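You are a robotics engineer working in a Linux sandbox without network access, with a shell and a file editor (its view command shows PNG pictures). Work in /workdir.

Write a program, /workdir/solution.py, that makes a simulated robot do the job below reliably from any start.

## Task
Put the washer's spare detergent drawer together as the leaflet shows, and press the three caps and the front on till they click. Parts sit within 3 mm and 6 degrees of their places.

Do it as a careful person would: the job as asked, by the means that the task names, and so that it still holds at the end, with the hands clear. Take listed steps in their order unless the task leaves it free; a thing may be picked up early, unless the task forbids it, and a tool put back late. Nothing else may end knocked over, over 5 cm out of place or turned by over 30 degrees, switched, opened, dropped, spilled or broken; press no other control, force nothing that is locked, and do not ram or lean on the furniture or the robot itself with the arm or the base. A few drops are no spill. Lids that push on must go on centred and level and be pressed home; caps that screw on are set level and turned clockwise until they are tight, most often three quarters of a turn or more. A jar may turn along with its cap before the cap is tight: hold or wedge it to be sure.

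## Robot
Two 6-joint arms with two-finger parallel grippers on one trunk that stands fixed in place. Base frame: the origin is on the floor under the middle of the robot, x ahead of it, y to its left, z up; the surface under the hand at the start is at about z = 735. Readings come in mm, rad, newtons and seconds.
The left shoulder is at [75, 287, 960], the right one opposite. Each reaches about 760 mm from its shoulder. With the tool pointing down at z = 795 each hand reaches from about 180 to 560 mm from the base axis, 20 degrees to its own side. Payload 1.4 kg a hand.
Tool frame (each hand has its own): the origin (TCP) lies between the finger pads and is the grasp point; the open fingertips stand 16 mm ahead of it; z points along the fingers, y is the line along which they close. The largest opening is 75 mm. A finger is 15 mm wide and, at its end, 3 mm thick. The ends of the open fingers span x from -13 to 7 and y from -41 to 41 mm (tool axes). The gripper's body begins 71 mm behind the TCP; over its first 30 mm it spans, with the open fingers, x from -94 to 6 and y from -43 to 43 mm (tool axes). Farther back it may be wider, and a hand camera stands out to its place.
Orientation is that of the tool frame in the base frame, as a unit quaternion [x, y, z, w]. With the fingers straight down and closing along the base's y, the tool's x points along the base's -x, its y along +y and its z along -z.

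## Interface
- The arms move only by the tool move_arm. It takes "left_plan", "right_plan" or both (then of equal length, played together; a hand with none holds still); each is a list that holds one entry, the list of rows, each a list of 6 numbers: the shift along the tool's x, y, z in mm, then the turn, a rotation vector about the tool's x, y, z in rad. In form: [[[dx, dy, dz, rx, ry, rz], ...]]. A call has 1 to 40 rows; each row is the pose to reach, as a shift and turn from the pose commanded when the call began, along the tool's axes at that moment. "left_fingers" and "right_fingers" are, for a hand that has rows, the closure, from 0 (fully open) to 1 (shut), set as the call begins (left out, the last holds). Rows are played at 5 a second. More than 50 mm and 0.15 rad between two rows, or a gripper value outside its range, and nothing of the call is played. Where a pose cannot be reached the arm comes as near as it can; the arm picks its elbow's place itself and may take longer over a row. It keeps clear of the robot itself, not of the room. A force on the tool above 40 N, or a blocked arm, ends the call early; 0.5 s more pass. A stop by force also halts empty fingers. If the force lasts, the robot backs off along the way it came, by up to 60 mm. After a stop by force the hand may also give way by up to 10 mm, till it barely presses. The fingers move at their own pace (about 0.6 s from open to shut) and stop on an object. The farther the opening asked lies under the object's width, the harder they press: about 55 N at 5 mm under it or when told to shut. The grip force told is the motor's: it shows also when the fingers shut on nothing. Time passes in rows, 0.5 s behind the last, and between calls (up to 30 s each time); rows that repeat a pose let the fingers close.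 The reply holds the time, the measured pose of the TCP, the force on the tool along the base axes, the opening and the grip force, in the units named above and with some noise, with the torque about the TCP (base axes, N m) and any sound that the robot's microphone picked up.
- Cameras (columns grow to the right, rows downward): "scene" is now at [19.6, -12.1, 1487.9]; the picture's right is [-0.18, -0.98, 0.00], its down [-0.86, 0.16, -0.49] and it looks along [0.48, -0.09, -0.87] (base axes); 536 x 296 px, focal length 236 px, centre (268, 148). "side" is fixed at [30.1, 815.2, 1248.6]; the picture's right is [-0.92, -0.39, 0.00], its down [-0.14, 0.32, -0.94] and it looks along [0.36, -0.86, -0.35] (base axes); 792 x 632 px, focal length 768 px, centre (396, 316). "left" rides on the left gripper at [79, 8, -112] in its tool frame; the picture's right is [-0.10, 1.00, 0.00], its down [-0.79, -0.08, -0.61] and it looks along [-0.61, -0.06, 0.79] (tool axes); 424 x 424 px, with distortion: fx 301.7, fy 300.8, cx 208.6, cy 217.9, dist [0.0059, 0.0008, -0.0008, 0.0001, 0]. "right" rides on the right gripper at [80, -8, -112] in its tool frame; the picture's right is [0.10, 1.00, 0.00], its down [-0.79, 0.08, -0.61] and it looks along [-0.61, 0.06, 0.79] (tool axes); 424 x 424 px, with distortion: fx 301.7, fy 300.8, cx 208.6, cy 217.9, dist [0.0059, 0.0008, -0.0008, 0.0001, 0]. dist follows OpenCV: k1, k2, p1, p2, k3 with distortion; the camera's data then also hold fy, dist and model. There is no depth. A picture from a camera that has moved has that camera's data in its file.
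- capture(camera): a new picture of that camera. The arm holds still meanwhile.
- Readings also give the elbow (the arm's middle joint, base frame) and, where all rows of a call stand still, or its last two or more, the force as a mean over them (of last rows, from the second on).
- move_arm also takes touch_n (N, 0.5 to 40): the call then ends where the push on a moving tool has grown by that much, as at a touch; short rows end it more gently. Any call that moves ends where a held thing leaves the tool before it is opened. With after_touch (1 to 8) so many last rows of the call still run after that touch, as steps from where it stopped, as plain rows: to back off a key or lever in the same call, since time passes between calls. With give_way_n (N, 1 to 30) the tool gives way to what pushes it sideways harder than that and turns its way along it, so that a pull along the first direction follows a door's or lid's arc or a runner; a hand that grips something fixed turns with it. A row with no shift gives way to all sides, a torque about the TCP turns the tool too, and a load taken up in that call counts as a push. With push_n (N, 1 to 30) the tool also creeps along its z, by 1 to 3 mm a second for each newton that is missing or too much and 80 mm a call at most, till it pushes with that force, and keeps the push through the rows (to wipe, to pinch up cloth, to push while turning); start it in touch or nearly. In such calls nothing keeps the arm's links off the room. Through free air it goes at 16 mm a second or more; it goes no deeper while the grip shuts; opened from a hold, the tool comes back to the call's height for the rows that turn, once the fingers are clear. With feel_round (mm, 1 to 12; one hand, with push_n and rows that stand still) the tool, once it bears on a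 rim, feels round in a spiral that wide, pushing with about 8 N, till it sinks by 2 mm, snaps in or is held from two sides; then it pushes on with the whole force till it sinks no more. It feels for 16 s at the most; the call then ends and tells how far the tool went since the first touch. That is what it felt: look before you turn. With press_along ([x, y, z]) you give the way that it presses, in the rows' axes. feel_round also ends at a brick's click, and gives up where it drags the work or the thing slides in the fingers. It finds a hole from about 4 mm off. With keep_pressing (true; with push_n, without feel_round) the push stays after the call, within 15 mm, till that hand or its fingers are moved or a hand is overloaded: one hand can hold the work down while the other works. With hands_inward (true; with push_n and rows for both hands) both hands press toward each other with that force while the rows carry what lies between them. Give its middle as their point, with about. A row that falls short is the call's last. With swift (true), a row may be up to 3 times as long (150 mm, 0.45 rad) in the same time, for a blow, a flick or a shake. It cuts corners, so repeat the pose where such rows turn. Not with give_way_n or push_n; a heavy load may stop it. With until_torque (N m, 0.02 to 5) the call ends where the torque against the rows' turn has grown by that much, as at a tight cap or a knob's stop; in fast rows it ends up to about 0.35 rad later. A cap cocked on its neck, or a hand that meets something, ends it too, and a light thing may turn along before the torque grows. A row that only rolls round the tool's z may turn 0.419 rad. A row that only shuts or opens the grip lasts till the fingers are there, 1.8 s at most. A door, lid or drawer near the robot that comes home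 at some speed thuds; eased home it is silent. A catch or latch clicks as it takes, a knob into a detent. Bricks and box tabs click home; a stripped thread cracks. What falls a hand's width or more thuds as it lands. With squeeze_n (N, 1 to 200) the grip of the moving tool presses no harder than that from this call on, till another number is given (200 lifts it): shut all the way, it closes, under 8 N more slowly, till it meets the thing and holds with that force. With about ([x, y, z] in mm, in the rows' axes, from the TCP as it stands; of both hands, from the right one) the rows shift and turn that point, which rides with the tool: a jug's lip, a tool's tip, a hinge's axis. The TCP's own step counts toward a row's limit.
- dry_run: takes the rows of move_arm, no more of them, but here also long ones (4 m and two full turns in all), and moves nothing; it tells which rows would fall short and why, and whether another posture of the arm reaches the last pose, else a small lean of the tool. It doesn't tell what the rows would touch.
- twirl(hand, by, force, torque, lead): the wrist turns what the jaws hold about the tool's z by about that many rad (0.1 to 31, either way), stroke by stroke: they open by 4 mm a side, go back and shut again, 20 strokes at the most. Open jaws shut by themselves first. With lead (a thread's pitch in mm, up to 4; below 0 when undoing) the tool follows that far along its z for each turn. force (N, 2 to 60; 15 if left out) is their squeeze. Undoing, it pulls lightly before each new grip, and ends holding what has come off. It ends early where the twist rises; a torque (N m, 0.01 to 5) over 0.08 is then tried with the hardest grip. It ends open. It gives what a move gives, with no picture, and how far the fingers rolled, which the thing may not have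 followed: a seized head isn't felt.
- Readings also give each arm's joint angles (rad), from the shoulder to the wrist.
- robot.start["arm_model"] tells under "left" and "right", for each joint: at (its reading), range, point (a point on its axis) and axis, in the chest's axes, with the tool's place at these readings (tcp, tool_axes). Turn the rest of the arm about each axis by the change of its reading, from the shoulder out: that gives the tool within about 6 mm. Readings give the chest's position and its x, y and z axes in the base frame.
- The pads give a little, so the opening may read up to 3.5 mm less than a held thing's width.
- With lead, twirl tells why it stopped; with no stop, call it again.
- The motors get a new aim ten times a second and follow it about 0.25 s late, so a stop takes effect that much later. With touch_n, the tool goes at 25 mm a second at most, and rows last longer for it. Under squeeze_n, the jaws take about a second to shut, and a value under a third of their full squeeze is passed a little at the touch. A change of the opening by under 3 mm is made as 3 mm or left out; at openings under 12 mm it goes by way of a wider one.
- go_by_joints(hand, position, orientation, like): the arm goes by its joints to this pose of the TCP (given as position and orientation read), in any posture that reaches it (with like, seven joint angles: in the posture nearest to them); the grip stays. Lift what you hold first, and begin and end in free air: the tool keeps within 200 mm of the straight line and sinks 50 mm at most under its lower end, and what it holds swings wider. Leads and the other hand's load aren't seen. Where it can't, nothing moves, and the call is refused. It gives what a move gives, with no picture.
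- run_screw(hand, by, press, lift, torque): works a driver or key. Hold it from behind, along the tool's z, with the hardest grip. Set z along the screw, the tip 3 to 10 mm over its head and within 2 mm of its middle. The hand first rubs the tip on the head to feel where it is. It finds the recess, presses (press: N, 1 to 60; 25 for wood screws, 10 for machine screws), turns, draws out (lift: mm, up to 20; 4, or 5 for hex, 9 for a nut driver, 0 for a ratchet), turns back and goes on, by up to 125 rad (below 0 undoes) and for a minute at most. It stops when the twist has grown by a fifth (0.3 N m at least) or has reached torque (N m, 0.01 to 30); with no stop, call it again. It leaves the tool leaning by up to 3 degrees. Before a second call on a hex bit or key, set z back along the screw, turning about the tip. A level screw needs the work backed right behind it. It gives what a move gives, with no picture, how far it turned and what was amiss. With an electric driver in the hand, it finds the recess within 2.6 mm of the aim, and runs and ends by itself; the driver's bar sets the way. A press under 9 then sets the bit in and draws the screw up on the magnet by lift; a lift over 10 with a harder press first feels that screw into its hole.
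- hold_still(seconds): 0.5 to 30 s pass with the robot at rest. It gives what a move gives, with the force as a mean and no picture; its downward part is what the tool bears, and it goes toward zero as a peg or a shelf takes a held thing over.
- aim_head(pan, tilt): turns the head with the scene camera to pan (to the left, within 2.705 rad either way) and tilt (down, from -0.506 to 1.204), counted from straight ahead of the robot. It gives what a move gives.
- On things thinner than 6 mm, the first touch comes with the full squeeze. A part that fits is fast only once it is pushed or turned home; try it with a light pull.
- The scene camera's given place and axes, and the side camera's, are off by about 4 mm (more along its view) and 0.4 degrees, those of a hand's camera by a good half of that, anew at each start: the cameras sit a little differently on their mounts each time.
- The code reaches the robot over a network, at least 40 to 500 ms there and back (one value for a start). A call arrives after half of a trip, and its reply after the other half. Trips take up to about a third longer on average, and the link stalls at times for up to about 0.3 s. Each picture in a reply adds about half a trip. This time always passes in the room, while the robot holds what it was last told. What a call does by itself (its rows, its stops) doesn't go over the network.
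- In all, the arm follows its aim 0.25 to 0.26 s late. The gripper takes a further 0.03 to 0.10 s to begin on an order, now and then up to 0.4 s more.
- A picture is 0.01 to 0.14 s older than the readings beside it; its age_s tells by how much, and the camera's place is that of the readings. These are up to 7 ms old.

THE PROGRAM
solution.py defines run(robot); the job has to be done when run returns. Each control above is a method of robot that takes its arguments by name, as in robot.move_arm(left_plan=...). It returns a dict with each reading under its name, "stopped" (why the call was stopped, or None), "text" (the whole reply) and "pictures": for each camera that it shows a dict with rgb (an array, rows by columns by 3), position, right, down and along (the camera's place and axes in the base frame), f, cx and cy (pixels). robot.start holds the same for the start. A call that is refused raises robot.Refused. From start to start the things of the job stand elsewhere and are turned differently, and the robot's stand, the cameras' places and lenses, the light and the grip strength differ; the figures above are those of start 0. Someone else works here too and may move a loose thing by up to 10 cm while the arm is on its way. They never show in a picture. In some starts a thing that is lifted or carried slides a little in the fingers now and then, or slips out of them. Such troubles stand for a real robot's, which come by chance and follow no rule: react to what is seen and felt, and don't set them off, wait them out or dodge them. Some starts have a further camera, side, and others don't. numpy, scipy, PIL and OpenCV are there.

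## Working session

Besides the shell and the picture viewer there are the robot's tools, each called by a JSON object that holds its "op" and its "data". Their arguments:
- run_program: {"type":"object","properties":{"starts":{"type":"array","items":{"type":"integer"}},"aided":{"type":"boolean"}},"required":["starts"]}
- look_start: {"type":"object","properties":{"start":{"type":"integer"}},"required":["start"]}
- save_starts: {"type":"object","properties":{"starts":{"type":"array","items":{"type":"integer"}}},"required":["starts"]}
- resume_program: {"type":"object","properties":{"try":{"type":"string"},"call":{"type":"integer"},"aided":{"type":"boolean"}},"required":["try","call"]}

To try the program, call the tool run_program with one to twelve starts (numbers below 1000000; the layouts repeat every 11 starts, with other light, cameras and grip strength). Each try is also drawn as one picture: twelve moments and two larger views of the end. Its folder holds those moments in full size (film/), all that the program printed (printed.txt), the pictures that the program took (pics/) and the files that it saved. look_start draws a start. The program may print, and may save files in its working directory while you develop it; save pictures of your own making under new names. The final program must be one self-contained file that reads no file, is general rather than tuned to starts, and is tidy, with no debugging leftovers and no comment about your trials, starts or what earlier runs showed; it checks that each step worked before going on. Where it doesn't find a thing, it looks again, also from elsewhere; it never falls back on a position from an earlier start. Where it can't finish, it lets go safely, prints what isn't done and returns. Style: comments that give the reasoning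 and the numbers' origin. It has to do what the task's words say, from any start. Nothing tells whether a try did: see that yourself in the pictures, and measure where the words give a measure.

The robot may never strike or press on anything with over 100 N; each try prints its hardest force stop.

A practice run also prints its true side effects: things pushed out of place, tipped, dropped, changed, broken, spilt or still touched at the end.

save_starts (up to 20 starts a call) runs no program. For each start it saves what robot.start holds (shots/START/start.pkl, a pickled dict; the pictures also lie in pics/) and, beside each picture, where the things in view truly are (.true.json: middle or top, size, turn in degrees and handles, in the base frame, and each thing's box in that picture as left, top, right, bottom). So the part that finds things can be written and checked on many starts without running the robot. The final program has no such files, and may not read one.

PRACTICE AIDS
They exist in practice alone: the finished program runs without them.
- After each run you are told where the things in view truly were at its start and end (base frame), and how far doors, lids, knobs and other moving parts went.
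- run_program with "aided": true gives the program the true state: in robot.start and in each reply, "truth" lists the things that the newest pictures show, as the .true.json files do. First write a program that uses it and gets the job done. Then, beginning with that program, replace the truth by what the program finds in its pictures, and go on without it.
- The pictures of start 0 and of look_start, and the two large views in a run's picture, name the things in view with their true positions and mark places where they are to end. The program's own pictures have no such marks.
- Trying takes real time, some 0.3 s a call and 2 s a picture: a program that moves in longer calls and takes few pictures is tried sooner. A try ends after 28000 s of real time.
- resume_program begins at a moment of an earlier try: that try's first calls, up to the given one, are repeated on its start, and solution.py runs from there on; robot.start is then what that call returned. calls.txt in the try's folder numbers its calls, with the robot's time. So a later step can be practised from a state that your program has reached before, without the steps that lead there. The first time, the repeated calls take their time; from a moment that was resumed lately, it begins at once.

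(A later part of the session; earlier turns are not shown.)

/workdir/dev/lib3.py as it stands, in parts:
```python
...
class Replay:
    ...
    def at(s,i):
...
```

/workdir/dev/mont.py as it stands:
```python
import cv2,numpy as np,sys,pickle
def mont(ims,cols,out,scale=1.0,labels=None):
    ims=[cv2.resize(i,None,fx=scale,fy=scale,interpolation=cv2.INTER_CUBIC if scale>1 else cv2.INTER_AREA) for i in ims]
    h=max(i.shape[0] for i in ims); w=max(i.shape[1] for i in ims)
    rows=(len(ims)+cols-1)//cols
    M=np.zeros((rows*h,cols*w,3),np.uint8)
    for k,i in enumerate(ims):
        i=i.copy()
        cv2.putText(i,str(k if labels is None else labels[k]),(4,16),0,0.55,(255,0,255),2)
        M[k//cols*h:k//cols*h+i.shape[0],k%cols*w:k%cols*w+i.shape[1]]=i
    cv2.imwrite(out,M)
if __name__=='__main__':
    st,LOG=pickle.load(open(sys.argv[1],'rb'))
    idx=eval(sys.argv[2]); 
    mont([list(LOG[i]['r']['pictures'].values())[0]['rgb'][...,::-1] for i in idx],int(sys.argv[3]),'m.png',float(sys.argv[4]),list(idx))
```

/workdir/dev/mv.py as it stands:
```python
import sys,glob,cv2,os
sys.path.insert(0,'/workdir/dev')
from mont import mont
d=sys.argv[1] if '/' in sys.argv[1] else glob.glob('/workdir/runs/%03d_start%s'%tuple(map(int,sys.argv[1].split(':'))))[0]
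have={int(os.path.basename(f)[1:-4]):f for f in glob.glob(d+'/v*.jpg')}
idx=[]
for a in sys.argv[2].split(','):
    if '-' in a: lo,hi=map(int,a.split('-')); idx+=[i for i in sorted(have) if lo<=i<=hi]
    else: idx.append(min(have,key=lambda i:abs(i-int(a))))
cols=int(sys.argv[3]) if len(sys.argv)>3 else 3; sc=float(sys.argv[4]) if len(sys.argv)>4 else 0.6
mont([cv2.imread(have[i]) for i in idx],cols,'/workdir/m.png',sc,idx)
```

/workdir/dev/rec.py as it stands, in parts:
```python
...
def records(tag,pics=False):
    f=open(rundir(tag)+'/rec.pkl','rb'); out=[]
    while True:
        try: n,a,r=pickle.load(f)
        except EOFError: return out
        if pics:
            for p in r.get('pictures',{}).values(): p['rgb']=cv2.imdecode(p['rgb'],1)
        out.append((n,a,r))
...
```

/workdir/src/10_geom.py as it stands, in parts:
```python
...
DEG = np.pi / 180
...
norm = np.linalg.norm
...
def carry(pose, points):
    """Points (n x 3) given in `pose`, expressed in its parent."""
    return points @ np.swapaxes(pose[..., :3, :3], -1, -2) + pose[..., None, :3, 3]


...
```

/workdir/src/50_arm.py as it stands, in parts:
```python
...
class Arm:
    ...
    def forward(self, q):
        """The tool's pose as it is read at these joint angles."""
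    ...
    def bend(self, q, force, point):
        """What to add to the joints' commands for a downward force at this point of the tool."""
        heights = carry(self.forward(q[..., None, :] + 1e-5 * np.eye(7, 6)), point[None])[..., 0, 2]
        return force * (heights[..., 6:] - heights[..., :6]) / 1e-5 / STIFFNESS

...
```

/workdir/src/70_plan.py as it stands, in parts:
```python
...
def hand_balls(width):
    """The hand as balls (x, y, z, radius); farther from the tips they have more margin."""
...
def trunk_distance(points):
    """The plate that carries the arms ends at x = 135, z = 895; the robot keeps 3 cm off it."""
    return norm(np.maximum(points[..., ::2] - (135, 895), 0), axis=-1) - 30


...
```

View /workdir/m.png

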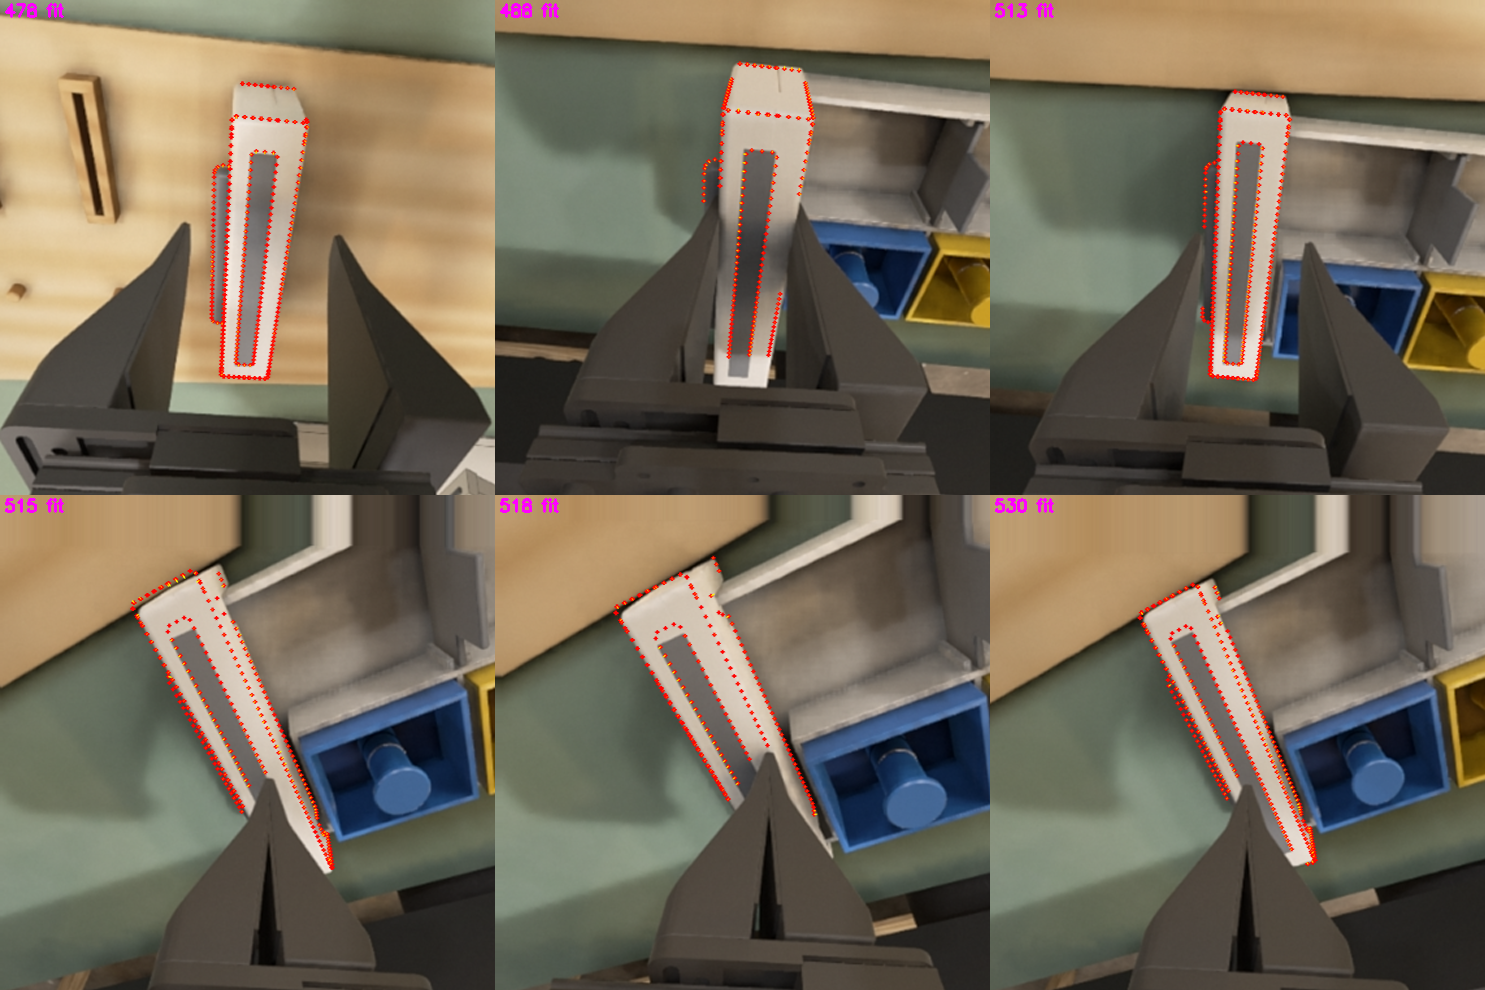

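```bash
cd /workdir/dev && export OMP_NUM_THREADS=1; cat > t15.py <<'E'
from lib3 import *
for tag in '13:0','13:3','13:4','13:7','12:0','12:3','12:4','12:7':
    R=records(tag)
    print(tag,[(i,n,r.get('heard')) for i,(n,a,r) in enumerate(R) if r.get('heard') or 'heard' in r.get('text','')])
print([ (n,list(r)) for n,a,r in R if n in('capture','aim_head')][:3])
R=Replay('13:3'); arm,_=R.at(518)
arm.reply=R.R[526][2]; q=arm.q; print(q/DEG, arm.forward(q).round(2))
for f in 0,14,16.5,38:
    qq=q+arm.bend(q,f,Z*16); P=arm.forward(qq); b=hand_balls(0)[:16]
    print(f,P[:3,3].round(),(trunk_distance(carry(P,b[:,:3]))-b[:,3]).round())
print(R.R[527][2]['text'][:900])
E
python3 t15.py
```

```text
13:0 [(321, 'move_arm', 'snap'), (363, 'move_arm', 'snap'), (445, 'move_arm', 'snap')]
13:3 [(323, 'move_arm', 'snap'), (375, 'move_arm', 'snap'), (466, 'move_arm', 'snap'), (519, 'move_arm', 'snap')]
13:4 [(342, 'move_arm', 'snap'), (516, 'move_arm', 'snap')]
13:7 [(342, 'move_arm', 'snap'), (426, 'move_arm', 'snap'), (508, 'move_arm', 'snap'), (568, 'move_arm', 'snap')]
12:0 [(326, 'move_arm', 'snap'), (370, 'move_arm', 'snap'), (431, 'move_arm', 'snap')]
12:3 [(339, 'move_arm', 'snap'), (400, 'move_arm', 'snap'), (507, 'move_arm', 'snap')]
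12:4 [(373, 'move_arm', 'snap'), (470, 'move_arm', 'snap'), (613, 'move_arm', 'snap')]
12:7 []
[('capture', ['stopped', 'text', 'taken', 'truth', 'pictures']), ('capture', ['stopped', 'text', 'taken', 'truth', 'pictures']), ('aim_head', ['stopped', 'text', 'clock', 'left_position', 'left_orientation', 'left_wrist_force', 'left_moment', 'left_width', 'left_gripper_force', 'left_joint angles', 'left_elbow', 'right_position', 'right_orientation', 'right_wrist_force', 'right_moment', 'right_width', 'right_gripper_force', 'right_joint angles', 'right_elbow', 'chest position', 'chest axes', 'head pan, tilt', 'truth', 'pictures'])]
[ 69.21  56.38  60.22  62.11  -1.79 -83.02] [[  0.88  -0.47   0.04 278.07]
 [ -0.47  -0.88   0.01 136.87]
 [  0.03  -0.03  -1.   811.32]
 [  0.     0.     0.     1.  ]]
0 [278. 137. 811.] [ 38.  24.  10.  -4.  69.  55.  41.  27. 100.  86.  72.  58.  36.  49. 123. 150.]
14 [257. 115. 762.] [ 27.  13.  -1. -15.  58.  44.  30.  16.  89.  75.  61.  47.  22.  23. 112. 139.]
16.5 [254. 110. 753.] [ 25.  11.  -3. -17.  55.  42.  28.  14.  86.  72.  58.  45.  21.  20. 110. 137.]
38 [217.  66. 689.] [  4. -10. -23. -36.  34.  20.   7.  -6.  64.  50.  37.  23.   5.   9.  90. 117.]
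clock: 1111.1
left_position: [81.3, 562.0, 994.9]
left_orientation: [-0.673, 0.736, 0.05, 0.05]
left_wrist_force: [0.2, -0.5, -1.1]
left_moment: [0.02, 0.02, 0.0]
left_width: 0.0
left_gripper_force: 16.1
left_joint angles: [-1.485, 0.003, 0.0, 1.749, 1.248, 1.576, -0.005]
left_elbow: [62.1, 320.8, 1224.0]
right_position: [278.2, 137.1, 811.1]
right_orientation: [0.97, -0.241, 0.017, -0.011]
right_wrist_force: [-0.4, -1.5, 17.5]
right_moment: [-0.01, 0.1, -0.01]
right_width: 0.0
right_gripper_force: 44.3
right_joint angles: [1.208, 0.981, 0.0, 1.058, 1.077, 1.602, -1.449]
right_elbow: [145.1, -76.0, 1106.9]
right hand out of reach, approached as far as the arm can: row 1 (row 1: the arm would meet the robot's body; short by 3.0 mm and 0.0 rad)
right joints allow a turn about the tool's z of: [3.665, -0.524]
chest position: [-0.1, -0.1, 959.9]
chest axes: [[1.0, 0.0, 0.0002], [0.0, 1.0, 0.
```

```bash
cd /workdir/runs && sed -n '/PART front/,$p' 013_start0/log.txt | cut -c1-170 | head -60;  sed -n '/PART front/,$p' 013_start7/log.txt | cut -c1-170 | head -32; cd ../dev; python3 mv.py 13:0 453,460,469,473,478,487,491,496,498,503,507,512 4 0.45
```

```text
451  997 PART front
453 1004       hunt front 0.65 True (False,)
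453 1004       follow front 0.73 jump 6.3 1.3
453 1004   hop front right 57.7 52.7 lean 46 last False [ 341. -476.  807.]
455 1008       follow front 0.47 jump 2.6 0.4
455 1008   hop front right 56.6 52.7 lean 46 last False [ 341. -476.  807.]
457 1012       follow front 0.43 jump 0.5 0.2
459 1017    approach [ 0.5  0.2 -0.3 -0.1  0.1  0.2]
460 1019    gripped 52.6 52.7
462 1022       follow front 0.36 jump 2.8 3.1
464 1027       follow front 0.62 jump 1.2 1.0
466 1030       follow front 0.61 jump 0.2 0.2
467 1033    lower 26.2 [-0.6  0.2 19.2]
468 1035    lower 19.2 [-1.1  0.  17.4]
468 1035    set down [-0.7  0.6  1.   0.2 -0.1  0.4]
471 1040       follow front 0.47 jump 7.6 2.4
471 1040   hop front right 37.0 26.6 lean 15 last False [ 316. -486.  807.]
473 1046       follow front 0.36 jump 3.9 2.1
473 1046       ASTRAY
473 1046       follow front 0.47 jump 3.6 2.3
473 1046   hop front right 36.0 26.6 lean 16 last False [ 316. -486.  807.]
475 1050       follow front 0.45 jump 1.1 0.1
477 1055    approach [ 1.8  0.5  0.2 -0.1  0.4 -0. ]
478 1057    gripped 26.4 26.6
480 1060       follow front 0.39 jump 3.1 1.7
482 1064       follow front 0.29 jump 0.3 0.6
484 1067       follow front 0.35 jump 0.3 0.6
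485 1070    lower 24.8 [-1.3  0.6 16.8]
486 1072    lower 16.8 [-2.3  0.6 15.4]
486 1072    set down [-2.6  2.5  0.5 -0.1 -0.1  0.3]
489 1077       follow front 0.41 jump 2.5 1.2
489 1077   hop front right 22.3 26.6 lean 45 last False [477. 122. 744.]
491 1086       follow front 0.61 jump 2.4 0.5
491 1086   hop front right 21.5 26.6 lean 45 last False [477. 122. 744.]
493 1089       follow front 0.65 jump 1.1 0.3
495 1094    approach [-2.3  0.3  0.5 -0.2 -0.3 -0.3]
496 1096    gripped 26.4 26.6
498 1099       follow front 0.70 jump 2.8 1.5
500 1105       follow front 0.33 jump 0.9 0.5
502 1108       follow front 0.29 jump 0.8 0.2
503 1111    lower 31.7 [ 2.8  3.5 31.1]
503 1111    set down [ 0.8  5.5 14.4  1.2 -0.4  0.2]
506 1116       hunt front 0.35 False ()
509 1145       hunt front 0.6 True (False,)
509 1145       follow front 0.64 jump 7.2 3.0
509 1145 BLOCKED the front can't be gripped
512 1154       follow shell 0.67 jump 0.3 0.0
512 1154       follow front 0.70 jump 1.1 0.1
512 1154 PART front
512 1154 BLOCKED the front can't be gripped
514 1156       follow shell 0.68 jump 0.1 0.0
514 1156       follow front 0.70 jump 0.1 0.1
514 1156 PART front
514 1156 BLOCKED the front can't be gripped
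516 1159       follow shell 0.68 jump 0.1 0.0
516 1159       follow front 0.70 jump 0.2 0.0
516 1159 PART front
516 1159 BLOCKED the front can't be gripped
518 1161       follow shell 0.68 jump 0.2 0.0
518 1161       follow front 0.70 jump 0.1 0.0
514 1074 PART front
516 1082       hunt front 0.63 True (False,)
516 1082       follow front 0.66 jump 2.6 5.1
516 1082   hop front right 8.6 26.6 lean 14 last True [ 341. -118.  737.]
518 1085       follow front 0.50 jump 1.9 2.6
518 1085       ASTRAY
518 1085       follow front 0.62 jump 7.5 4.1
518 1085   hop front right 8.4 26.6 lean 15 last True [ 341. -118.  737.]
520 1088       follow front -0.00 jump 1.9 0.3
520 1088       hunt front 0.69 True (True,)
520 1088   hop front left 40.3 26.6 lean 48 last False [336. 426. 807.]
523 1110       follow front 0.44 jump 23.3 7.4
523 1110   hop front left 40.5 26.6 lean 55 last False [336. 426. 807.]
525 1113       follow front 0.24 jump 4.6 0.6
525 1113       ASTRAY
525 1113       follow front 0.36 jump 3.9 8.9
525 1113   hop front right 31.1 26.6 lean 33 last False [ 357. -302.  735.]
528 1127       follow front 0.20 jump 28.5 6.2
528 1127       ASTRAY
528 1127       follow front 0.38 jump 27.8 12.1
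528 1127   hop front left 40.9 26.6 lean 52 last False [336. 426. 807.]
531 1141       follow front 0.41 jump 5.0 0.9
531 1141 TROUBLE the front doesn't keep still
534 1149       follow shell 0.65 jump 0.2 0.0
534 1149       follow front 0.08 jump 14.8 0.5
534 1149       hunt front 0.65 True (False,)
534 1149       follow front 0.65 jump 0.2 1.6
534 1149 PART front
536 1157       hunt front 0.39 True (False,)
536 1157       follow front 0.66 jump 21.6 0.9
536 1157   hop front right 9.5 26.6 lean 15 last True [ 341. -118.  737.]
538 1175       follow front 0.67 jump 3.5 0.4
```

View /workdir/m.png

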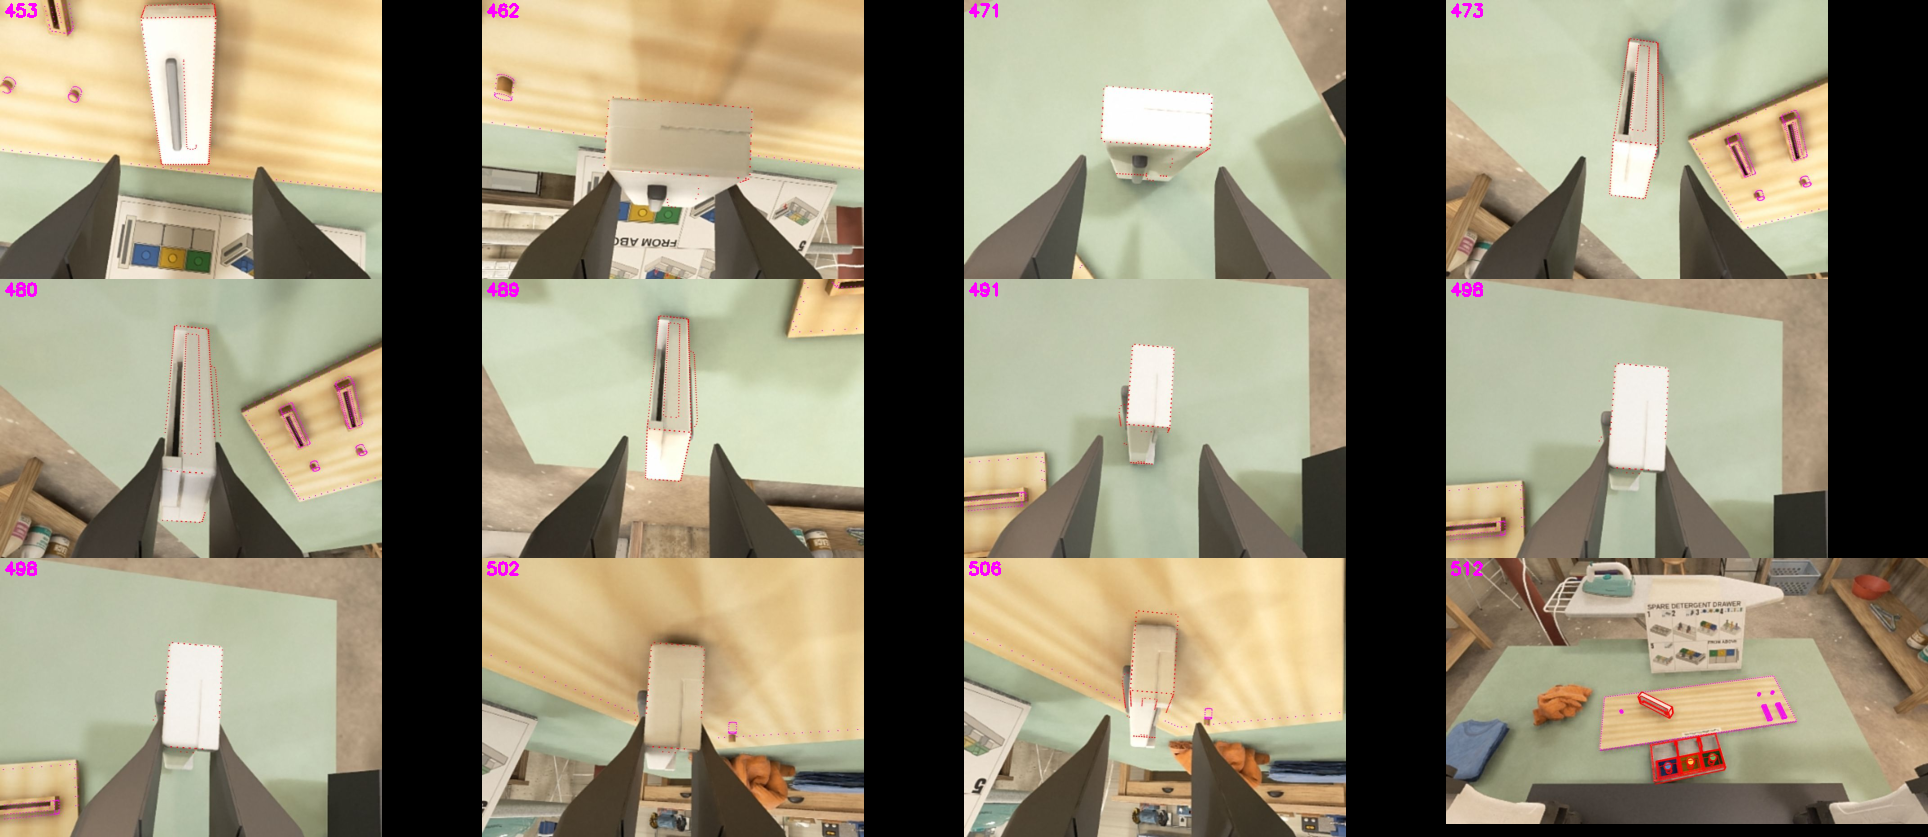

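```bash
cd /workdir/dev; python3 rec.py 13:7 514-538 front | grep capt; python3 mv.py 13:7 516,518,520,523,525,528,531,536 4 0.5
```

```text
514 capt r df [530, -47, 770] y-87.0 t0
516 capt r df [530, -47, 770] y-87.0 t0
518 capt r df [530, -47, 770] y-87.0 t0
520 capt r df [573, -84, 770] y-87.0 t0
523 capt l df [573, -84, 770] y-87.0 t0
525 capt l df [573, -84, 770] y-87.0 t0
528 capt r df [573, -84, 770] y-87.0 t0
531 capt l df [573, -84, 770] y-87.0 t0
534 capt r df [573, -84, 770] y-87.0 t0
536 capt r df [573, -84, 770] y-87.0 t0
538 capt r df [573, -84, 770] y-87.0 t0
```

View /workdir/m.png

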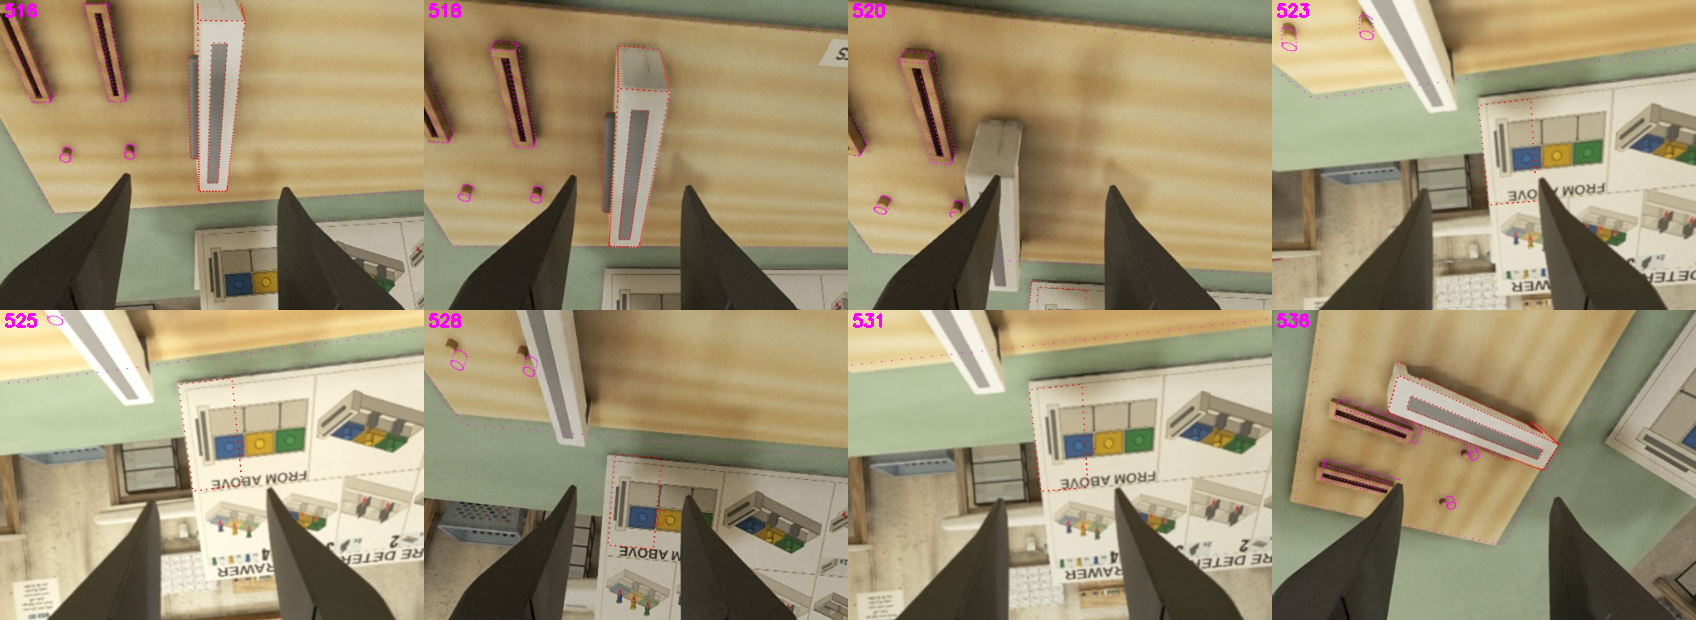

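```bash
cd /workdir/dev && export OMP_NUM_THREADS=1; ls ../runs | tr '\n' ' '; grep -l slipped ../runs/*/log.txt; grep -h -B8 -A6 slipped ../runs/*/log.txt | cut -c1-170 | head -60; cat > events.py <<'E'
# events.py RUN:START ... : parts that moved while not held, by truth
import sys
from rec import *
for tag in sys.argv[1:]:
    R=[r for r in records(tag) if 'refused' not in r[2]]; last={}
    for i,(n,a,r) in enumerate(R):
        if r.get('heard') not in (None,'snap'): print(tag,i,'heard',r['heard'])
        for t in r.get('truth',[]) if n=='capture' else []:
            if t['name']=='divider' or 'shirt' in t['name']: continue
            c=np.array(t['centre']); p=last.get(t['name'])
            if p is not None and np.linalg.norm(c-p[0])>15 and abs(c[2]-p[0][2])<2 and c[2]<780 and i-p[1]<400:
                print(tag,p[1],'->',i,t['name'],p[0],c,p[2],t['yaw'],t['tilt'])
            last[t['name']]=c,i,t['yaw']
E
python3 events.py 12:0 12:3 12:4 12:7 13:0 13:3 13:4 13:7 $(ls ../runs | grep -E "^01[01]" | sed 's/^0*//; s/_start/:/')
```

```text
002_start4 003_start4 004_start4 005_start4 006_start13 006_start4 006_start7 007_start4 008_start0 008_start1 008_start10 008_start12 008_start15 008_start2 008_start3 008_start5 008_start6 008_start7 008_start8 008_start9 009_start4 009_start6 010_start4 010_start8 011_start0 011_start1 011_start10 011_start2 011_start3 011_start4 011_start5 011_start6 011_start7 011_start8 011_start9 012_start0 012_start3 012_start4 012_start7 013_start0 013_start3 013_start4 013_start7 12:3 16 -> 18 detergent drawer shell [453. -54. 762.] [472.  21. 762.] -86.0 -86.0 0
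12:4 16 -> 18 detergent drawer shell [456. -11. 762.] [487.  62. 762.] -91.0 -91.0 0
12:4 667 -> 669 detergent drawer shell [270.  35. 778.] [262.  55. 779.] 89.0 89.0 13
12:4 667 -> 669 green insert [238. -45. 770.] [230. -25. 770.] -91.0 -91.0 13
13:7 518 -> 520 drawer front [530. -47. 770.] [573. -84. 770.] -87.0 -87.0 0
11:0 16 -> 18 detergent drawer shell [445. -33. 762.] [498. -36. 762.] -81.0 -81.0 0
11:2 73 -> 76 drawer front [514.  39. 761.] [558. 115. 761.] -106.0 -98.0 90
11:3 266 heard thud
11:4 16 -> 18 detergent drawer shell [456. -11. 762.] [490.  29. 762.] -91.0 -91.0 0
11:8 63 heard thud
11:8 96 heard thud
11:9 71 heard thud
```

```bash
cd /workdir/dev && export OMP_NUM_THREADS=1; ls ../runs/012_start7 ../runs/011_start8 | grep -v "^v"; grep -E "TROUBLE" ../runs/012*/log.txt ../runs/011*/log.txt | grep -v "home" | cut -c1-150; grep -h -i "slip" ../runs/*/printed.txt | sort | uniq -c; cat > t16.py <<'E'
from rec import *
for d in sorted(glob.glob('/workdir/runs/01[0123]*')):
    tag=d.split('/')[-1].lstrip('0').replace('_start',':')
    try: R=[r for r in records(tag) if 'refused' not in r[2]]
    except Exception as e: continue
    for i,(n,a,r) in enumerate(R):
        if r.get('stopped'): print(tag,i,r['stopped'],r.get('heard'))
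        elif r.get('heard') not in (None,'snap'): print(tag,i,r.get('heard'))
E
python3 t16.py
```

```text
../runs/011_start8:
calls.txt
film
film.png
log.txt
pics
printed.txt
rec.pkl
snap.pkl
solution.py

../runs/012_start7:
calls.txt
film
film.png
log.txt
pics
printed.txt
rec.pkl
snap.pkl
solution.py
../runs/012_start3/log.txt:235  501 TROUBLE the left arm halted: out of reach
../runs/012_start3/log.txt:531 1137 TROUBLE the yellow cap or its seat is not to be seen
../runs/012_start4/log.txt:672 1325 TROUBLE the blue cap or its seat is not to be seen
../runs/012_start4/log.txt:695 1380 TROUBLE the left arm halted: stopped in row 23 (left hand): the held thing left the tool; the commanded pose is no
../runs/012_start4/log.txt:728 1449 TROUBLE the yellow cap doesn't lie in the fingers as it should
../runs/012_start4/log.txt:755 1516 TROUBLE the blue cap is not to be seen
../runs/012_start4/log.txt:775 1574 TROUBLE the blue cap is not to be seen
../runs/012_start7/log.txt:310  627 TROUBLE the blue insert isn't rightly between the fingers
../runs/012_start7/log.txt:324  662 TROUBLE the blue insert isn't rightly between the fingers
../runs/012_start7/log.txt:338  697 TROUBLE the blue insert isn't rightly between the fingers
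../runs/012_start7/log.txt:353  741 TROUBLE the blue insert isn't rightly between the fingers
../runs/011_start0/log.txt: 76  189 TROUBLE the first divider is not to be seen
../runs/011_start0/log.txt:108  261 TROUBLE the second divider doesn't keep still
../runs/011_start0/log.txt:143  342 TROUBLE the second divider doesn't keep still
../runs/011_start0/log.txt:148  351 TROUBLE the first divider is not to be seen
../runs/011_start0/log.txt:180  425 TROUBLE the second divider doesn't keep still
../runs/011_start0/log.txt:185  434 TROUBLE the first divider is not to be seen
../runs/011_start0/log.txt:219  508 TROUBLE the second divider doesn't keep still
../runs/011_start0/log.txt:224  519 TROUBLE the first divider is not to be seen
../runs/011_start0/log.txt:254  586 TROUBLE the second divider doesn't keep still
../runs/011_start0/log.txt:259  595 TROUBLE the first divider is not to be seen
../runs/011_start1/log.txt:195  430 TROUBLE the second divider won't go in
../runs/011_start10/log.txt: 54  132 TROUBLE the right arm halted: stopped in row 6 (right hand): the held thing left the tool; the commanded pose is 
../runs/011_start10/log.txt: 65  168 TROUBLE the first divider is not to be seen
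../runs/011_start10/log.txt:109  251 TROUBLE the first divider is not to be seen
../runs/011_start10/log.txt:113  256 TROUBLE the first divider is not to be seen
../runs/011_start10/log.txt:117  263 TROUBLE the first divider is not to be seen
../runs/011_start2/log.txt: 51  123 TROUBLE the second divider doesn't lie in the fingers as it should
../runs/011_start2/log.txt: 92  226 TROUBLE the first divider is not to be seen
../runs/011_start2/log.txt:110  270 TROUBLE the first divider is not to be seen
../runs/011_start2/log.txt:115  281 TROUBLE the second divider is not to be seen
../runs/011_start2/log.txt:132  322 TROUBLE the first divider is not to be seen
../runs/011_start2/log.txt:137  332 TROUBLE the second divider is not to be seen
../runs/011_start2/log.txt:154  372 TROUBLE the first divider is not to be seen
../runs/011_start2/log.txt:159  384 TROUBLE the second divider is not to be seen
../runs/011_start2/log.txt:176  425 TROUBLE the first divider is not to be seen
../runs/011_start2/log.txt:181  435 TROUBLE the second divider is not to be seen
../runs/011_start3/log.txt:103  245 TROUBLE the first divider won't go in
../runs/011_start3/log.txt:197  451 TROUBLE the second divider won't go in
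../runs/011_start3/log.txt:262  598 TROUBLE the right arm halted: stopped in row 8 (right hand): the force on the tool passed its limit at 40 N (the r
../runs/011_start3/log.txt:274  628 TROUBLE the first divider is not to be seen
../runs/011_start3/log.txt:278  634 TROUBLE the first divider is not to be seen
../runs/011_start3/log.txt:282  640 TROUBLE the second divider is not to be seen
../runs/011_start3/log.txt:286  646 TROUBLE the first divider is not to be seen
../runs/011_start3/log.txt:290  652 TROUBLE the second divider is not to be seen
../runs/011_start3/log.txt:294  658 TROUBLE the first divider is not to be seen
../runs/011_start3/log.txt:298  664 TROUBLE the second divider is not to be seen
../runs/011_start4/log.txt: 70  162 TROUBLE the right arm halted: out of reach
../runs/011_start4/log.txt: 75  168 TROUBLE the right arm halted: out of reach
../runs/011_start4/log.txt:144  324 TROUBLE the second divider is not to be seen
../runs/011_start4/log.txt:148  330 TROUBLE the second divider is not to be seen
../runs/011_start4/log.txt:152  336 TROUBLE the first divider is not to be seen
../runs/011_start4/log.txt:156  341 TROUBLE the second divider is not to be seen
../runs/011_start4/log.txt:160  347 TROUBLE the first divider is not to be seen
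../runs/011_start4/log.txt:164  352 TROUBLE the second divider is not to be seen
../runs/011_start4/log.txt:168  358 TROUBLE the first divider is not to be seen
../runs/011_start4/log.txt:172  364 TROUBLE the second divider is not to be seen
../runs/011_start5/log.txt:117  312 TROUBLE the right arm halted: out of reach
../runs/011_start5/log.txt:122  320 TROUBLE the right arm halted: out of reach
../runs/011_start5/log.txt:168  454 TROUBLE the first divider doesn't keep still
../runs/011_start5/log.txt:209  558 TROUBLE the first divider doesn't keep still
../runs/011_start5/log.txt:250  661 TROUBLE the first divider doesn't keep still
../runs/011_start6/log.txt:103  236 TROUBLE the first divider won't go in
../runs/011_start6/log.txt:129  290 TROUBLE the right arm halted: stopped in row 8 (right hand): the held thing left the tool; the commanded pose is n
../runs/011_start6/log.txt:140  321 TROUBLE the first divider is not to be seen
../runs/011_start6/log.txt:146  329 TROUBLE the first divider is not to be seen
../runs/011_start6/log.txt:152  338 TROUBLE the first divider is not to be seen
../runs/011_start6/log.txt:158  346 TROUBLE the first divider is not to be seen
../runs/011_start7/log.txt: 79  189 TROUBLE the right arm halted: out of reach
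../runs/011_start7/log.txt: 84  195 TROUBLE the right arm halted: out of reach
../runs/011_start7/log.txt:152  348 TROUBLE the right arm halted: out of reach
../runs/011_start7/log.txt:157  355 TROUBLE the right arm halted: out of reach
../runs/011_start8/log.txt: 60  150 TROUBLE the first divider or its seat is not to be seen
../runs/011_start8/log.txt: 65  157 TROUBLE the right arm halted: out of reach
../runs/011_start8/log.txt: 93  218 TROUBLE the right arm halted: out of reach
../runs/011_start8/log.txt: 98  224 TROUBLE the right arm halted: out of reach
../runs/011_start8/log.txt:120  309 TROUBLE the second divider is not to be seen
../runs/011_start8/log.txt:142  383 TROUBLE the second divider is not to be seen
../runs/011_start8/log.txt:164  460 TROUBLE the second divider is not to be seen
../runs/011_start8/log.txt:169  475 TROUBLE the first divider is not to be seen
../runs/011_start8/log.txt:183  516 TROUBLE the second divider is not to be seen
../runs/011_start8/log.txt:187  522 TROUBLE the first divider is not to be seen
../runs/011_start9/log.txt: 68  170 TROUBLE the first divider or its seat is not to be seen
../runs/011_start9/log.txt: 73  176 TROUBLE the right arm halted: out of reach
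../runs/011_start9/log.txt:119  278 TROUBLE the second divider doesn't lie in the fingers as it should
../runs/011_start9/log.txt:134  312 TROUBLE the first divider is not to be seen
../runs/011_start9/log.txt:151  381 TROUBLE the second divider is not to be seen
../runs/011_start9/log.txt:157  401 TROUBLE the first divider is not to be seen
../runs/011_start9/log.txt:175  470 TROUBLE the second divider is not to be seen
../runs/011_start9/log.txt:181  489 TROUBLE the first divider is not to be seen
../runs/011_start9/log.txt:198  544 TROUBLE the second divider is not to be seen
      1 Trouble: the shell has slipped
11:1 312 stopped in row 7 (right hand): the held thing left the tool; the commanded pose is now the measured one None
11:10 53 stopped in row 6 (right hand): the held thing left the tool; the commanded pose is now the measured one None
11:3 261 stopped in row 8 (right hand): the force on the tool passed its limit at 40 N (the readings are from after the stop); the commanded pose is now the measured one None
11:3 266 thud
11:6 128 stopped in row 8 (right hand): the held thing left the tool; the commanded pose is now the measured one None
11:8 63 thud
11:8 96 thud
11:9 71 thud
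12:4 694 stopped in row 23 (left hand): the held thing left the tool; the commanded pose is now the measured one None
```

```bash
cd /workdir/dev && export OMP_NUM_THREADS=1; python3 rec.py 11:1 304-316 "insert,divider" | cut -c1-200; grep -E "^(29|30|31)[0-9] " ../runs/011_start1/log.txt | cut -c1-120| tail -22; echo; python3 rec.py 11:10 44-57 divider;  echo; python3 rec.py 11:6 118-132 divider; echo;  python3 rec.py 12:4 686-698 cap
```

```text
304 capt r d [318, -67, 767] y-91.0 t1 d [481, -470, 778] y-90.0 t15 gi [371, -233, 758] y152.0 t0 yi [562, 63, 767] y-32.0 t0 bi [659, 74, 767] y2.0 t0
305 move r t670.1 rows 10 [488.9, -357.0, 809.0] F[-0.6, 0.2, -0.5] w74.8 g0 
306 capt r d [318, -67, 767] y-91.0 t1 d [481, -470, 778] y-90.0 t15 gi [371, -233, 758] y152.0 t0 yi [562, 63, 767] y-32.0 t0 bi [659, 74, 767] y2.0 t0
307 move r t673.0 rows 8 [487.0, -355.2, 791.8] F[1.3, -0.8, 0.3] w74.8 g0 
308 capt r d [318, -67, 767] y-91.0 t1 d [481, -470, 778] y-90.0 t15 gi [371, -233, 758] y152.0 t0 yi [562, 63, 767] y-32.0 t0 bi [659, 74, 767] y2.0 t0
309 move r t675.6 rows 8 [486.8, -354.2, 765.1] F[0.9, 0.5, 0.6] w74.8 g0 
310 move r t677.6 rows 7 [487.3, -354.4, 765.1] F[0.3, -0.3, -0.6] w74.8 g0 
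311 move r t679.6 rows 7 [487.3, -354.1, 765.1] F[0.9, -0.1, -0.3] w52.7 g32 
312 move r t682.1 rows 10 [488.2, -354.2, 810.0] F[1.7, 0.3, -1.8] w16.7 g0 stopped in row 7 (right hand): the held thing left the tool; the commanded pose is now the measured one
313 go_b r t682.9 rows 0 [488.1, -354.8, 809.3] F[-0.1, -0.2, -0.9] w0.0 g16 
314 move r t685.0 rows 7 [488.1, -354.9, 809.3] F[0.1, -1.2, 0.2] w11.9 g0 
315 move r t687.6 rows 10 [485.8, -355.2, 850.4] F[2.4, 0.2, -0.4] w11.9 g0 
316 move r t690.1 rows 9 [478.3, -344.8, 931.0] F[4.6, 0.3, 0.5] w74.8 g0 
302  649       follow shell 0.67 jump 1.1 0.1
302  649       follow green insert 0.82 jump 0.3 0.0
302  649       follow yellow insert 0.83 jump 0.5 0.0
302  649       follow blue insert 0.69 jump 0.8 0.0
302  649       follow front 0.79 jump 0.5 0.1
302  649       follow green cap 0.87 jump 0.2 0.1
302  649       follow yellow cap 0.76 jump 0.6 0.0
302  649       follow blue cap 0.63 jump 0.3 0.2
302  649       follow second divider 0.46 jump 0.6 0.1
302  649 PART second divider
302  649 BLOCKED the second divider can't be gripped
304  655       hunt front 0.54 True (False,)
304  655       follow front 0.72 jump 8.5 1.2
304  655   hop front right 3.2 52.7 lean 1 last True [ 306. -320.  748.]
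306  670       follow front 0.69 jump 1.7 0.9
306  670   hop front right 2.3 52.7 lean 1 last True [ 306. -320.  748.]
308  673       follow front 0.70 jump 0.8 0.4
310  678    approach [ 0.7  1.4  0.5 -0.3  0.2 -0. ]
311  680    gripped 52.7 52.7
312  682       TEXT stopped in row 7 (right hand): the held thing left the tool; the commanded pose is now the measured 
317  690       hunt front 0.75 True (False,)
317  690       follow front 0.76 jump 2.4 3.2

44 move r t112.1 rows 8 [468.2, -213.9, 796.0] F[-2.8, 0.0, 0.5] w22.4 g0 
45 move r t114.1 rows 7 [468.3, -213.9, 796.2] F[-2.4, 0.6, 0.4] w22.4 g0 
46 move r t116.0 rows 7 [468.4, -214.2, 796.1] F[-0.4, 0.8, 0.3] w2.3 g34 
47 move r t118.4 rows 9 [467.2, -214.4, 837.3] F[1.2, -0.2, -0.7] w2.3 g34 
48 capt r d [468, -214, 813] y-93.0 t0 d [466, -274, 772] y-93.0 t0
49 move r t122.5 rows 16 [283.4, 48.5, 849.8] F[-3.6, -4.3, -0.6] w2.3 g35 
50 capt r d [285, 49, 822] y-89.0 t2 d [466, -274, 772] y-93.0 t0
51 move r t126.0 rows 12 [287.5, 52.0, 827.9] F[-0.3, 0.0, 0.9] w2.3 g34 
52 move r t128.9 rows 12 [289.1, 50.4, 827.3] F[-0.2, 0.3, 2.0] w2.3 g34 
53 move r t130.7 rows 12 [290.2, 47.6, 832.6] F[0.0, -0.5, 0.4] w0.0 g43 stopped in row 6 (right hand): the held thing left the tool; the commanded pose is now the measured one
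54 go_b r t131.5 rows 0 [291.2, 47.3, 832.8] F[-0.2, 0.6, -0.3] w0.0 g43 
55 move r t133.4 rows 7 [291.9, 47.1, 832.8] F[-0.8, -0.6, -0.1] w12.0 g0 
56 move r t135.8 rows 9 [292.1, 47.2, 875.2] F[2.4, 1.9, 0.1] w12.0 g0 
57 move r t138.2 rows 9 [270.9, 16.9, 939.5] F[0.7, 1.1, 0.7] w75.0 g0 

118 move r t272.5 rows 8 [446.0, -328.9, 840.8] F[0.4, -0.6, -0.1] w22.4 g0 
119 capt r d [448, -272, 777] y-88.0 t14 d [446, -329, 772] y-88.0 t0
120 move r t275.2 rows 8 [445.0, -329.3, 822.1] F[0.7, 0.2, -0.4] w22.4 g0 
121 capt r d [448, -272, 777] y-88.0 t14 d [446, -329, 772] y-88.0 t0
122 move r t277.7 rows 8 [447.9, -328.6, 795.3] F[1.1, -0.8, 0.5] w22.4 g0 
123 move r t279.7 rows 7 [447.7, -328.3, 795.3] F[-1.1, 0.8, 0.4] w2.3 g32 
124 move r t282.3 rows 10 [445.6, -328.4, 836.0] F[-0.2, 0.0, -1.2] w2.3 g32 
125 capt r d [448, -272, 777] y-88.0 t14 d [445, -329, 812] y-88.0 t1
126 move r t287.0 rows 19 [314.3, 36.4, 845.9] F[-1.0, -0.6, -0.7] w2.2 g31 
127 capt r d [448, -272, 777] y-88.0 t14 d [314, 29, 812] y-99.0 t2
128 move r t289.5 rows 12 [320.2, 33.3, 838.1] F[0.6, -0.1, 1.9] w0.0 g40 stopped in row 8 (right hand): the held thing left the tool; the commanded pose is now the measured one
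129 go_b r t290.3 rows 0 [320.8, 32.7, 838.2] F[-0.1, 0.1, 0.5] w0.0 g40 
130 move r t292.3 rows 7 [321.3, 32.3, 838.2] F[-0.5, 1.1, 0.7] w12.0 g0 
131 move r t294.9 rows 10 [322.6, 32.5, 880.6] F[-1.9, -2.2, -1.2] w12.0 g0 
132 move r t297.3 rows 9 [295.5, 2.9, 942.0] F[1.0, 0.2, -0.2] w74.9 g0 

686 capt l gsc [299, 220, 781] y85.0 t5 ysc [319, 291, 783] y-53.0 t5 bsc [339, 363, 784] y148.0 t5
687 move l t1363.5 rows 7 [292.5, 221.3, 837.1] F[-0.9, -0.2, -0.4] w42.3 g0 
688 capt l gsc [299, 220, 781] y85.0 t5 ysc [319, 291, 783] y-53.0 t5 bsc [339, 363, 784] y148.0 t5
689 move l t1366.1 rows 8 [295.2, 222.4, 809.9] F[0.7, -0.6, -0.5] w42.3 g0 
690 move l t1368.2 rows 7 [296.1, 223.6, 809.7] F[-1.8, 0.6, -0.3] w42.3 g0 
691 move l t1370.2 rows 7 [295.8, 223.1, 809.8] F[0.3, -0.6, -0.6] w22.7 g33 
692 move l t1372.8 rows 10 [292.6, 221.9, 849.0] F[0.2, -0.4, -4.3] w22.4 g33 
693 capt l gsc [296, 214, 819] y87.0 t13 ysc [313, 285, 805] y-49.0 t13 bsc [330, 357, 791] y152.0 t13
694 move l t1378.8 rows 25 [294.8, 216.8, 854.3] F[0.1, -0.4, -1.3] w0.0 g29 stopped in row 23 (left hand): the held thing left the tool; the commanded pose is now the measured one
695 go_b l t1379.6 rows 0 [294.8, 216.7, 854.2] F[-0.6, 1.0, -0.1] w0.0 g29 
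696 move l t1381.6 rows 7 [294.8, 216.7, 854.2] F[-0.2, -0.5, -0.9] w12.0 g0 
697 move l t1384.2 rows 10 [293.5, 211.0, 896.7] F[-0.5, 0.2, -1.3] w12.0 g0 
698 move l t1386.4 rows 8 [296.1, 219.5, 958.3] F[0.9, -0.7, 0.3] w75.0 g0 
```

```bash
cd /workdir/dev && export OMP_NUM_THREADS=1; python3 rec.py 11:8 44-64 divider | cut -c1-200; echo; python3 rec.py 11:9 58-72 divider | cut -c1-200;  echo; python3 rec.py 11:2 42-54 divider | cut -c1-200; grep -h -B12 "Trouble: the shell has slipped" ../runs/*/printed.txt | tail -30
```

```text
44 move r t117.4 rows 7 [487.1, -228.0, 794.0] F[-2.5, -1.2, -1.0] w21.8 g0 
45 move r t119.5 rows 7 [487.3, -228.3, 794.0] F[0.3, 0.0, -0.2] w2.3 g33 
46 move r t122.2 rows 10 [485.8, -228.6, 834.6] F[1.0, -0.4, -0.8] w2.3 g33 
47 capt r d [485, -230, 812] y-92.0 t1 d [485, -289, 772] y-92.0 t0
48 move r t126.4 rows 15 [323.9, -76.1, 839.9] F[-2.1, -1.1, 0.1] w2.3 g33 
49 capt r d [327, -82, 817] y-99.0 t0 d [485, -289, 772] y-92.0 t0
50 move r t130.1 rows 12 [325.1, -74.4, 820.5] F[0.3, 0.1, 2.0] w2.3 g33 
51 move r t133.2 rows 12 [324.7, -72.8, 820.8] F[0.6, -0.1, 1.6] w2.3 g33 
52 move r t136.3 rows 12 [327.3, -74.4, 822.3] F[1.8, -0.8, 3.7] w2.3 g33 
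53 capt r d [330, -83, 799] y-102.0 t2 d [485, -289, 772] y-92.0 t0
54 move r t140.0 rows 12 [327.1, -76.0, 898.9] F[0.8, -0.2, -0.4] w2.3 g32 
55 capt r d [330, -83, 875] y-102.0 t2 d [485, -289, 772] y-92.0 t0
56 move r t142.8 rows 8 [324.8, -73.1, 841.0] F[1.8, 0.4, -0.5] w2.3 g33 
57 capt r d [328, -80, 817] y-102.0 t2 d [485, -289, 772] y-92.0 t0
58 move r t146.6 rows 12 [324.3, -74.3, 918.0] F[-0.4, -0.7, -0.5] w2.3 g33 
59 capt r d [327, -81, 894] y-102.0 t2 d [485, -289, 772] y-92.0 t0
60 move r t150.2 rows 12 [323.1, -76.8, 994.4] F[-2.1, -2.1, -2.4] w2.3 g33 
61 move r t151.6 rows 9 [323.5, -76.9, 1008.4] F[-3.2, -2.6, -1.2] w2.3 g33 
62 go_b r t152.5 rows 0 [324.0, -76.7, 1008.7] F[-0.4, -0.5, -0.8] w2.3 g34 
63 move r t154.6 rows 7 [324.0, -76.7, 1008.7] F[-0.9, -0.3, 0.6] w14.3 g0 
64 move r t155.7 rows 9 [323.9, -77.0, 1008.5] F[-2.6, -1.8, -2.6] w14.3 g0 

58 move r t146.6 rows 12 [288.2, 21.5, 822.1] F[2.2, -0.2, 8.9] w2.2 g32 
59 move r t149.6 rows 12 [288.9, 20.4, 821.5] F[1.0, -2.5, 7.2] w2.2 g32 
60 move r t152.7 rows 12 [285.9, 21.3, 821.0] F[0.7, -3.3, 8.2] w2.2 g32 
61 capt r d [290, 15, 798] y-91.0 t2 d [478, -285, 772] y-90.0 t0
62 move r t156.2 rows 12 [286.6, 25.4, 820.3] F[3.0, 0.4, 12.3] w2.2 g32 
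63 move r t159.4 rows 13 [286.9, 19.3, 819.0] F[2.0, -1.4, 9.0] w2.2 g32 
64 move r t162.7 rows 13 [286.0, 19.3, 818.3] F[1.3, -2.2, 7.3] w2.2 g32 
65 capt r d [292, 12, 796] y-91.0 t7 d [478, -285, 772] y-90.0 t0
66 move r t166.2 rows 12 [287.0, 17.2, 894.8] F[0.1, 0.9, -0.8] w2.2 g32 
67 capt r d [292, 12, 871] y-91.0 t7 d [478, -285, 772] y-90.0 t0
68 move r t169.9 rows 12 [287.5, 15.6, 970.0] F[-1.5, -0.9, -1.9] w2.2 g32 
69 move r t170.9 rows 9 [288.5, 15.0, 971.3] F[-4.3, -4.6, -1.8] w2.2 g32 
70 go_b r t171.8 rows 0 [288.6, 15.4, 971.6] F[0.6, -0.8, -0.2] w2.2 g33 
71 move r t173.8 rows 7 [288.5, 15.5, 971.6] F[-0.5, -0.4, -0.2] w14.2 g0 
72 move r t174.8 rows 9 [288.6, 15.2, 971.4] F[-1.8, -1.4, 0.2] w14.2 g0 

42 capt r d [477, -36, 772] y-90.0 t0 d [477, -96, 772] y-90.0 t0
43 move r t111.0 rows 16 [480.8, -94.9, 840.5] F[5.9, 2.4, -0.2] w22.0 g0 
44 capt r d [477, -36, 772] y-90.0 t0 d [477, -96, 772] y-90.0 t0
45 move r t113.7 rows 8 [479.7, -92.3, 819.8] F[6.3, 3.1, -0.9] w22.0 g0 
46 capt r d [477, -36, 772] y-90.0 t0 d [477, -96, 772] y-90.0 t0
47 move r t116.3 rows 8 [476.2, -94.1, 794.5] F[-3.1, -0.1, -0.7] w22.0 g0 
48 move r t118.3 rows 7 [480.2, -91.6, 797.2] F[2.9, 1.2, -0.6] w22.0 g0 
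49 move r t120.8 rows 7 [480.0, -91.6, 797.0] F[-2.1, -0.6, 0.4] w2.3 g34 
50 move r t123.2 rows 9 [479.7, -91.8, 839.7] F[1.9, 0.7, -0.1] w2.3 g35 
51 capt r d [477, -36, 772] y-90.0 t0 d [476, -96, 814] y-90.0 t0
52 move r t126.2 rows 10 [480.7, -92.1, 883.8] F[0.0, -0.6, -0.1] w2.3 g34 
53 move r t128.4 rows 8 [476.6, -92.7, 838.9] F[-5.7, -2.4, -2.1] w2.3 g35 
54 capt r d [477, -36, 772] y-90.0 t0 d [475, -97, 816] y-90.0 t0
  8   15       hunt blue cap 0.71 True
  8   15       follow blue cap 0.67 jump 0.7 0.5
 10   24       follow shell 0.84 jump 13.9 5.0
 13   37       follow shell 0.70 jump 13.6 2.0
 13   37   hop shell right 7.7 3 lean 30 last True [280.   0. 735.]
 15   45       follow shell 0.64 jump 2.0 0.3
 15   45   hop shell right 6.6 3 lean 30 last True [280.   0. 735.]
 17   48       follow shell 0.57 jump 3.3 0.3
 19   52    approach [ 2.8 -0.2  0.5 -0.2  0.2  0.2]
 20   54    gripped 2.8 3
 22   57       follow shell 0.58 jump 0.8 0.2
 24   61       follow shell 0.17 jump 2.5 2.5
Trouble: the shell has slipped
```

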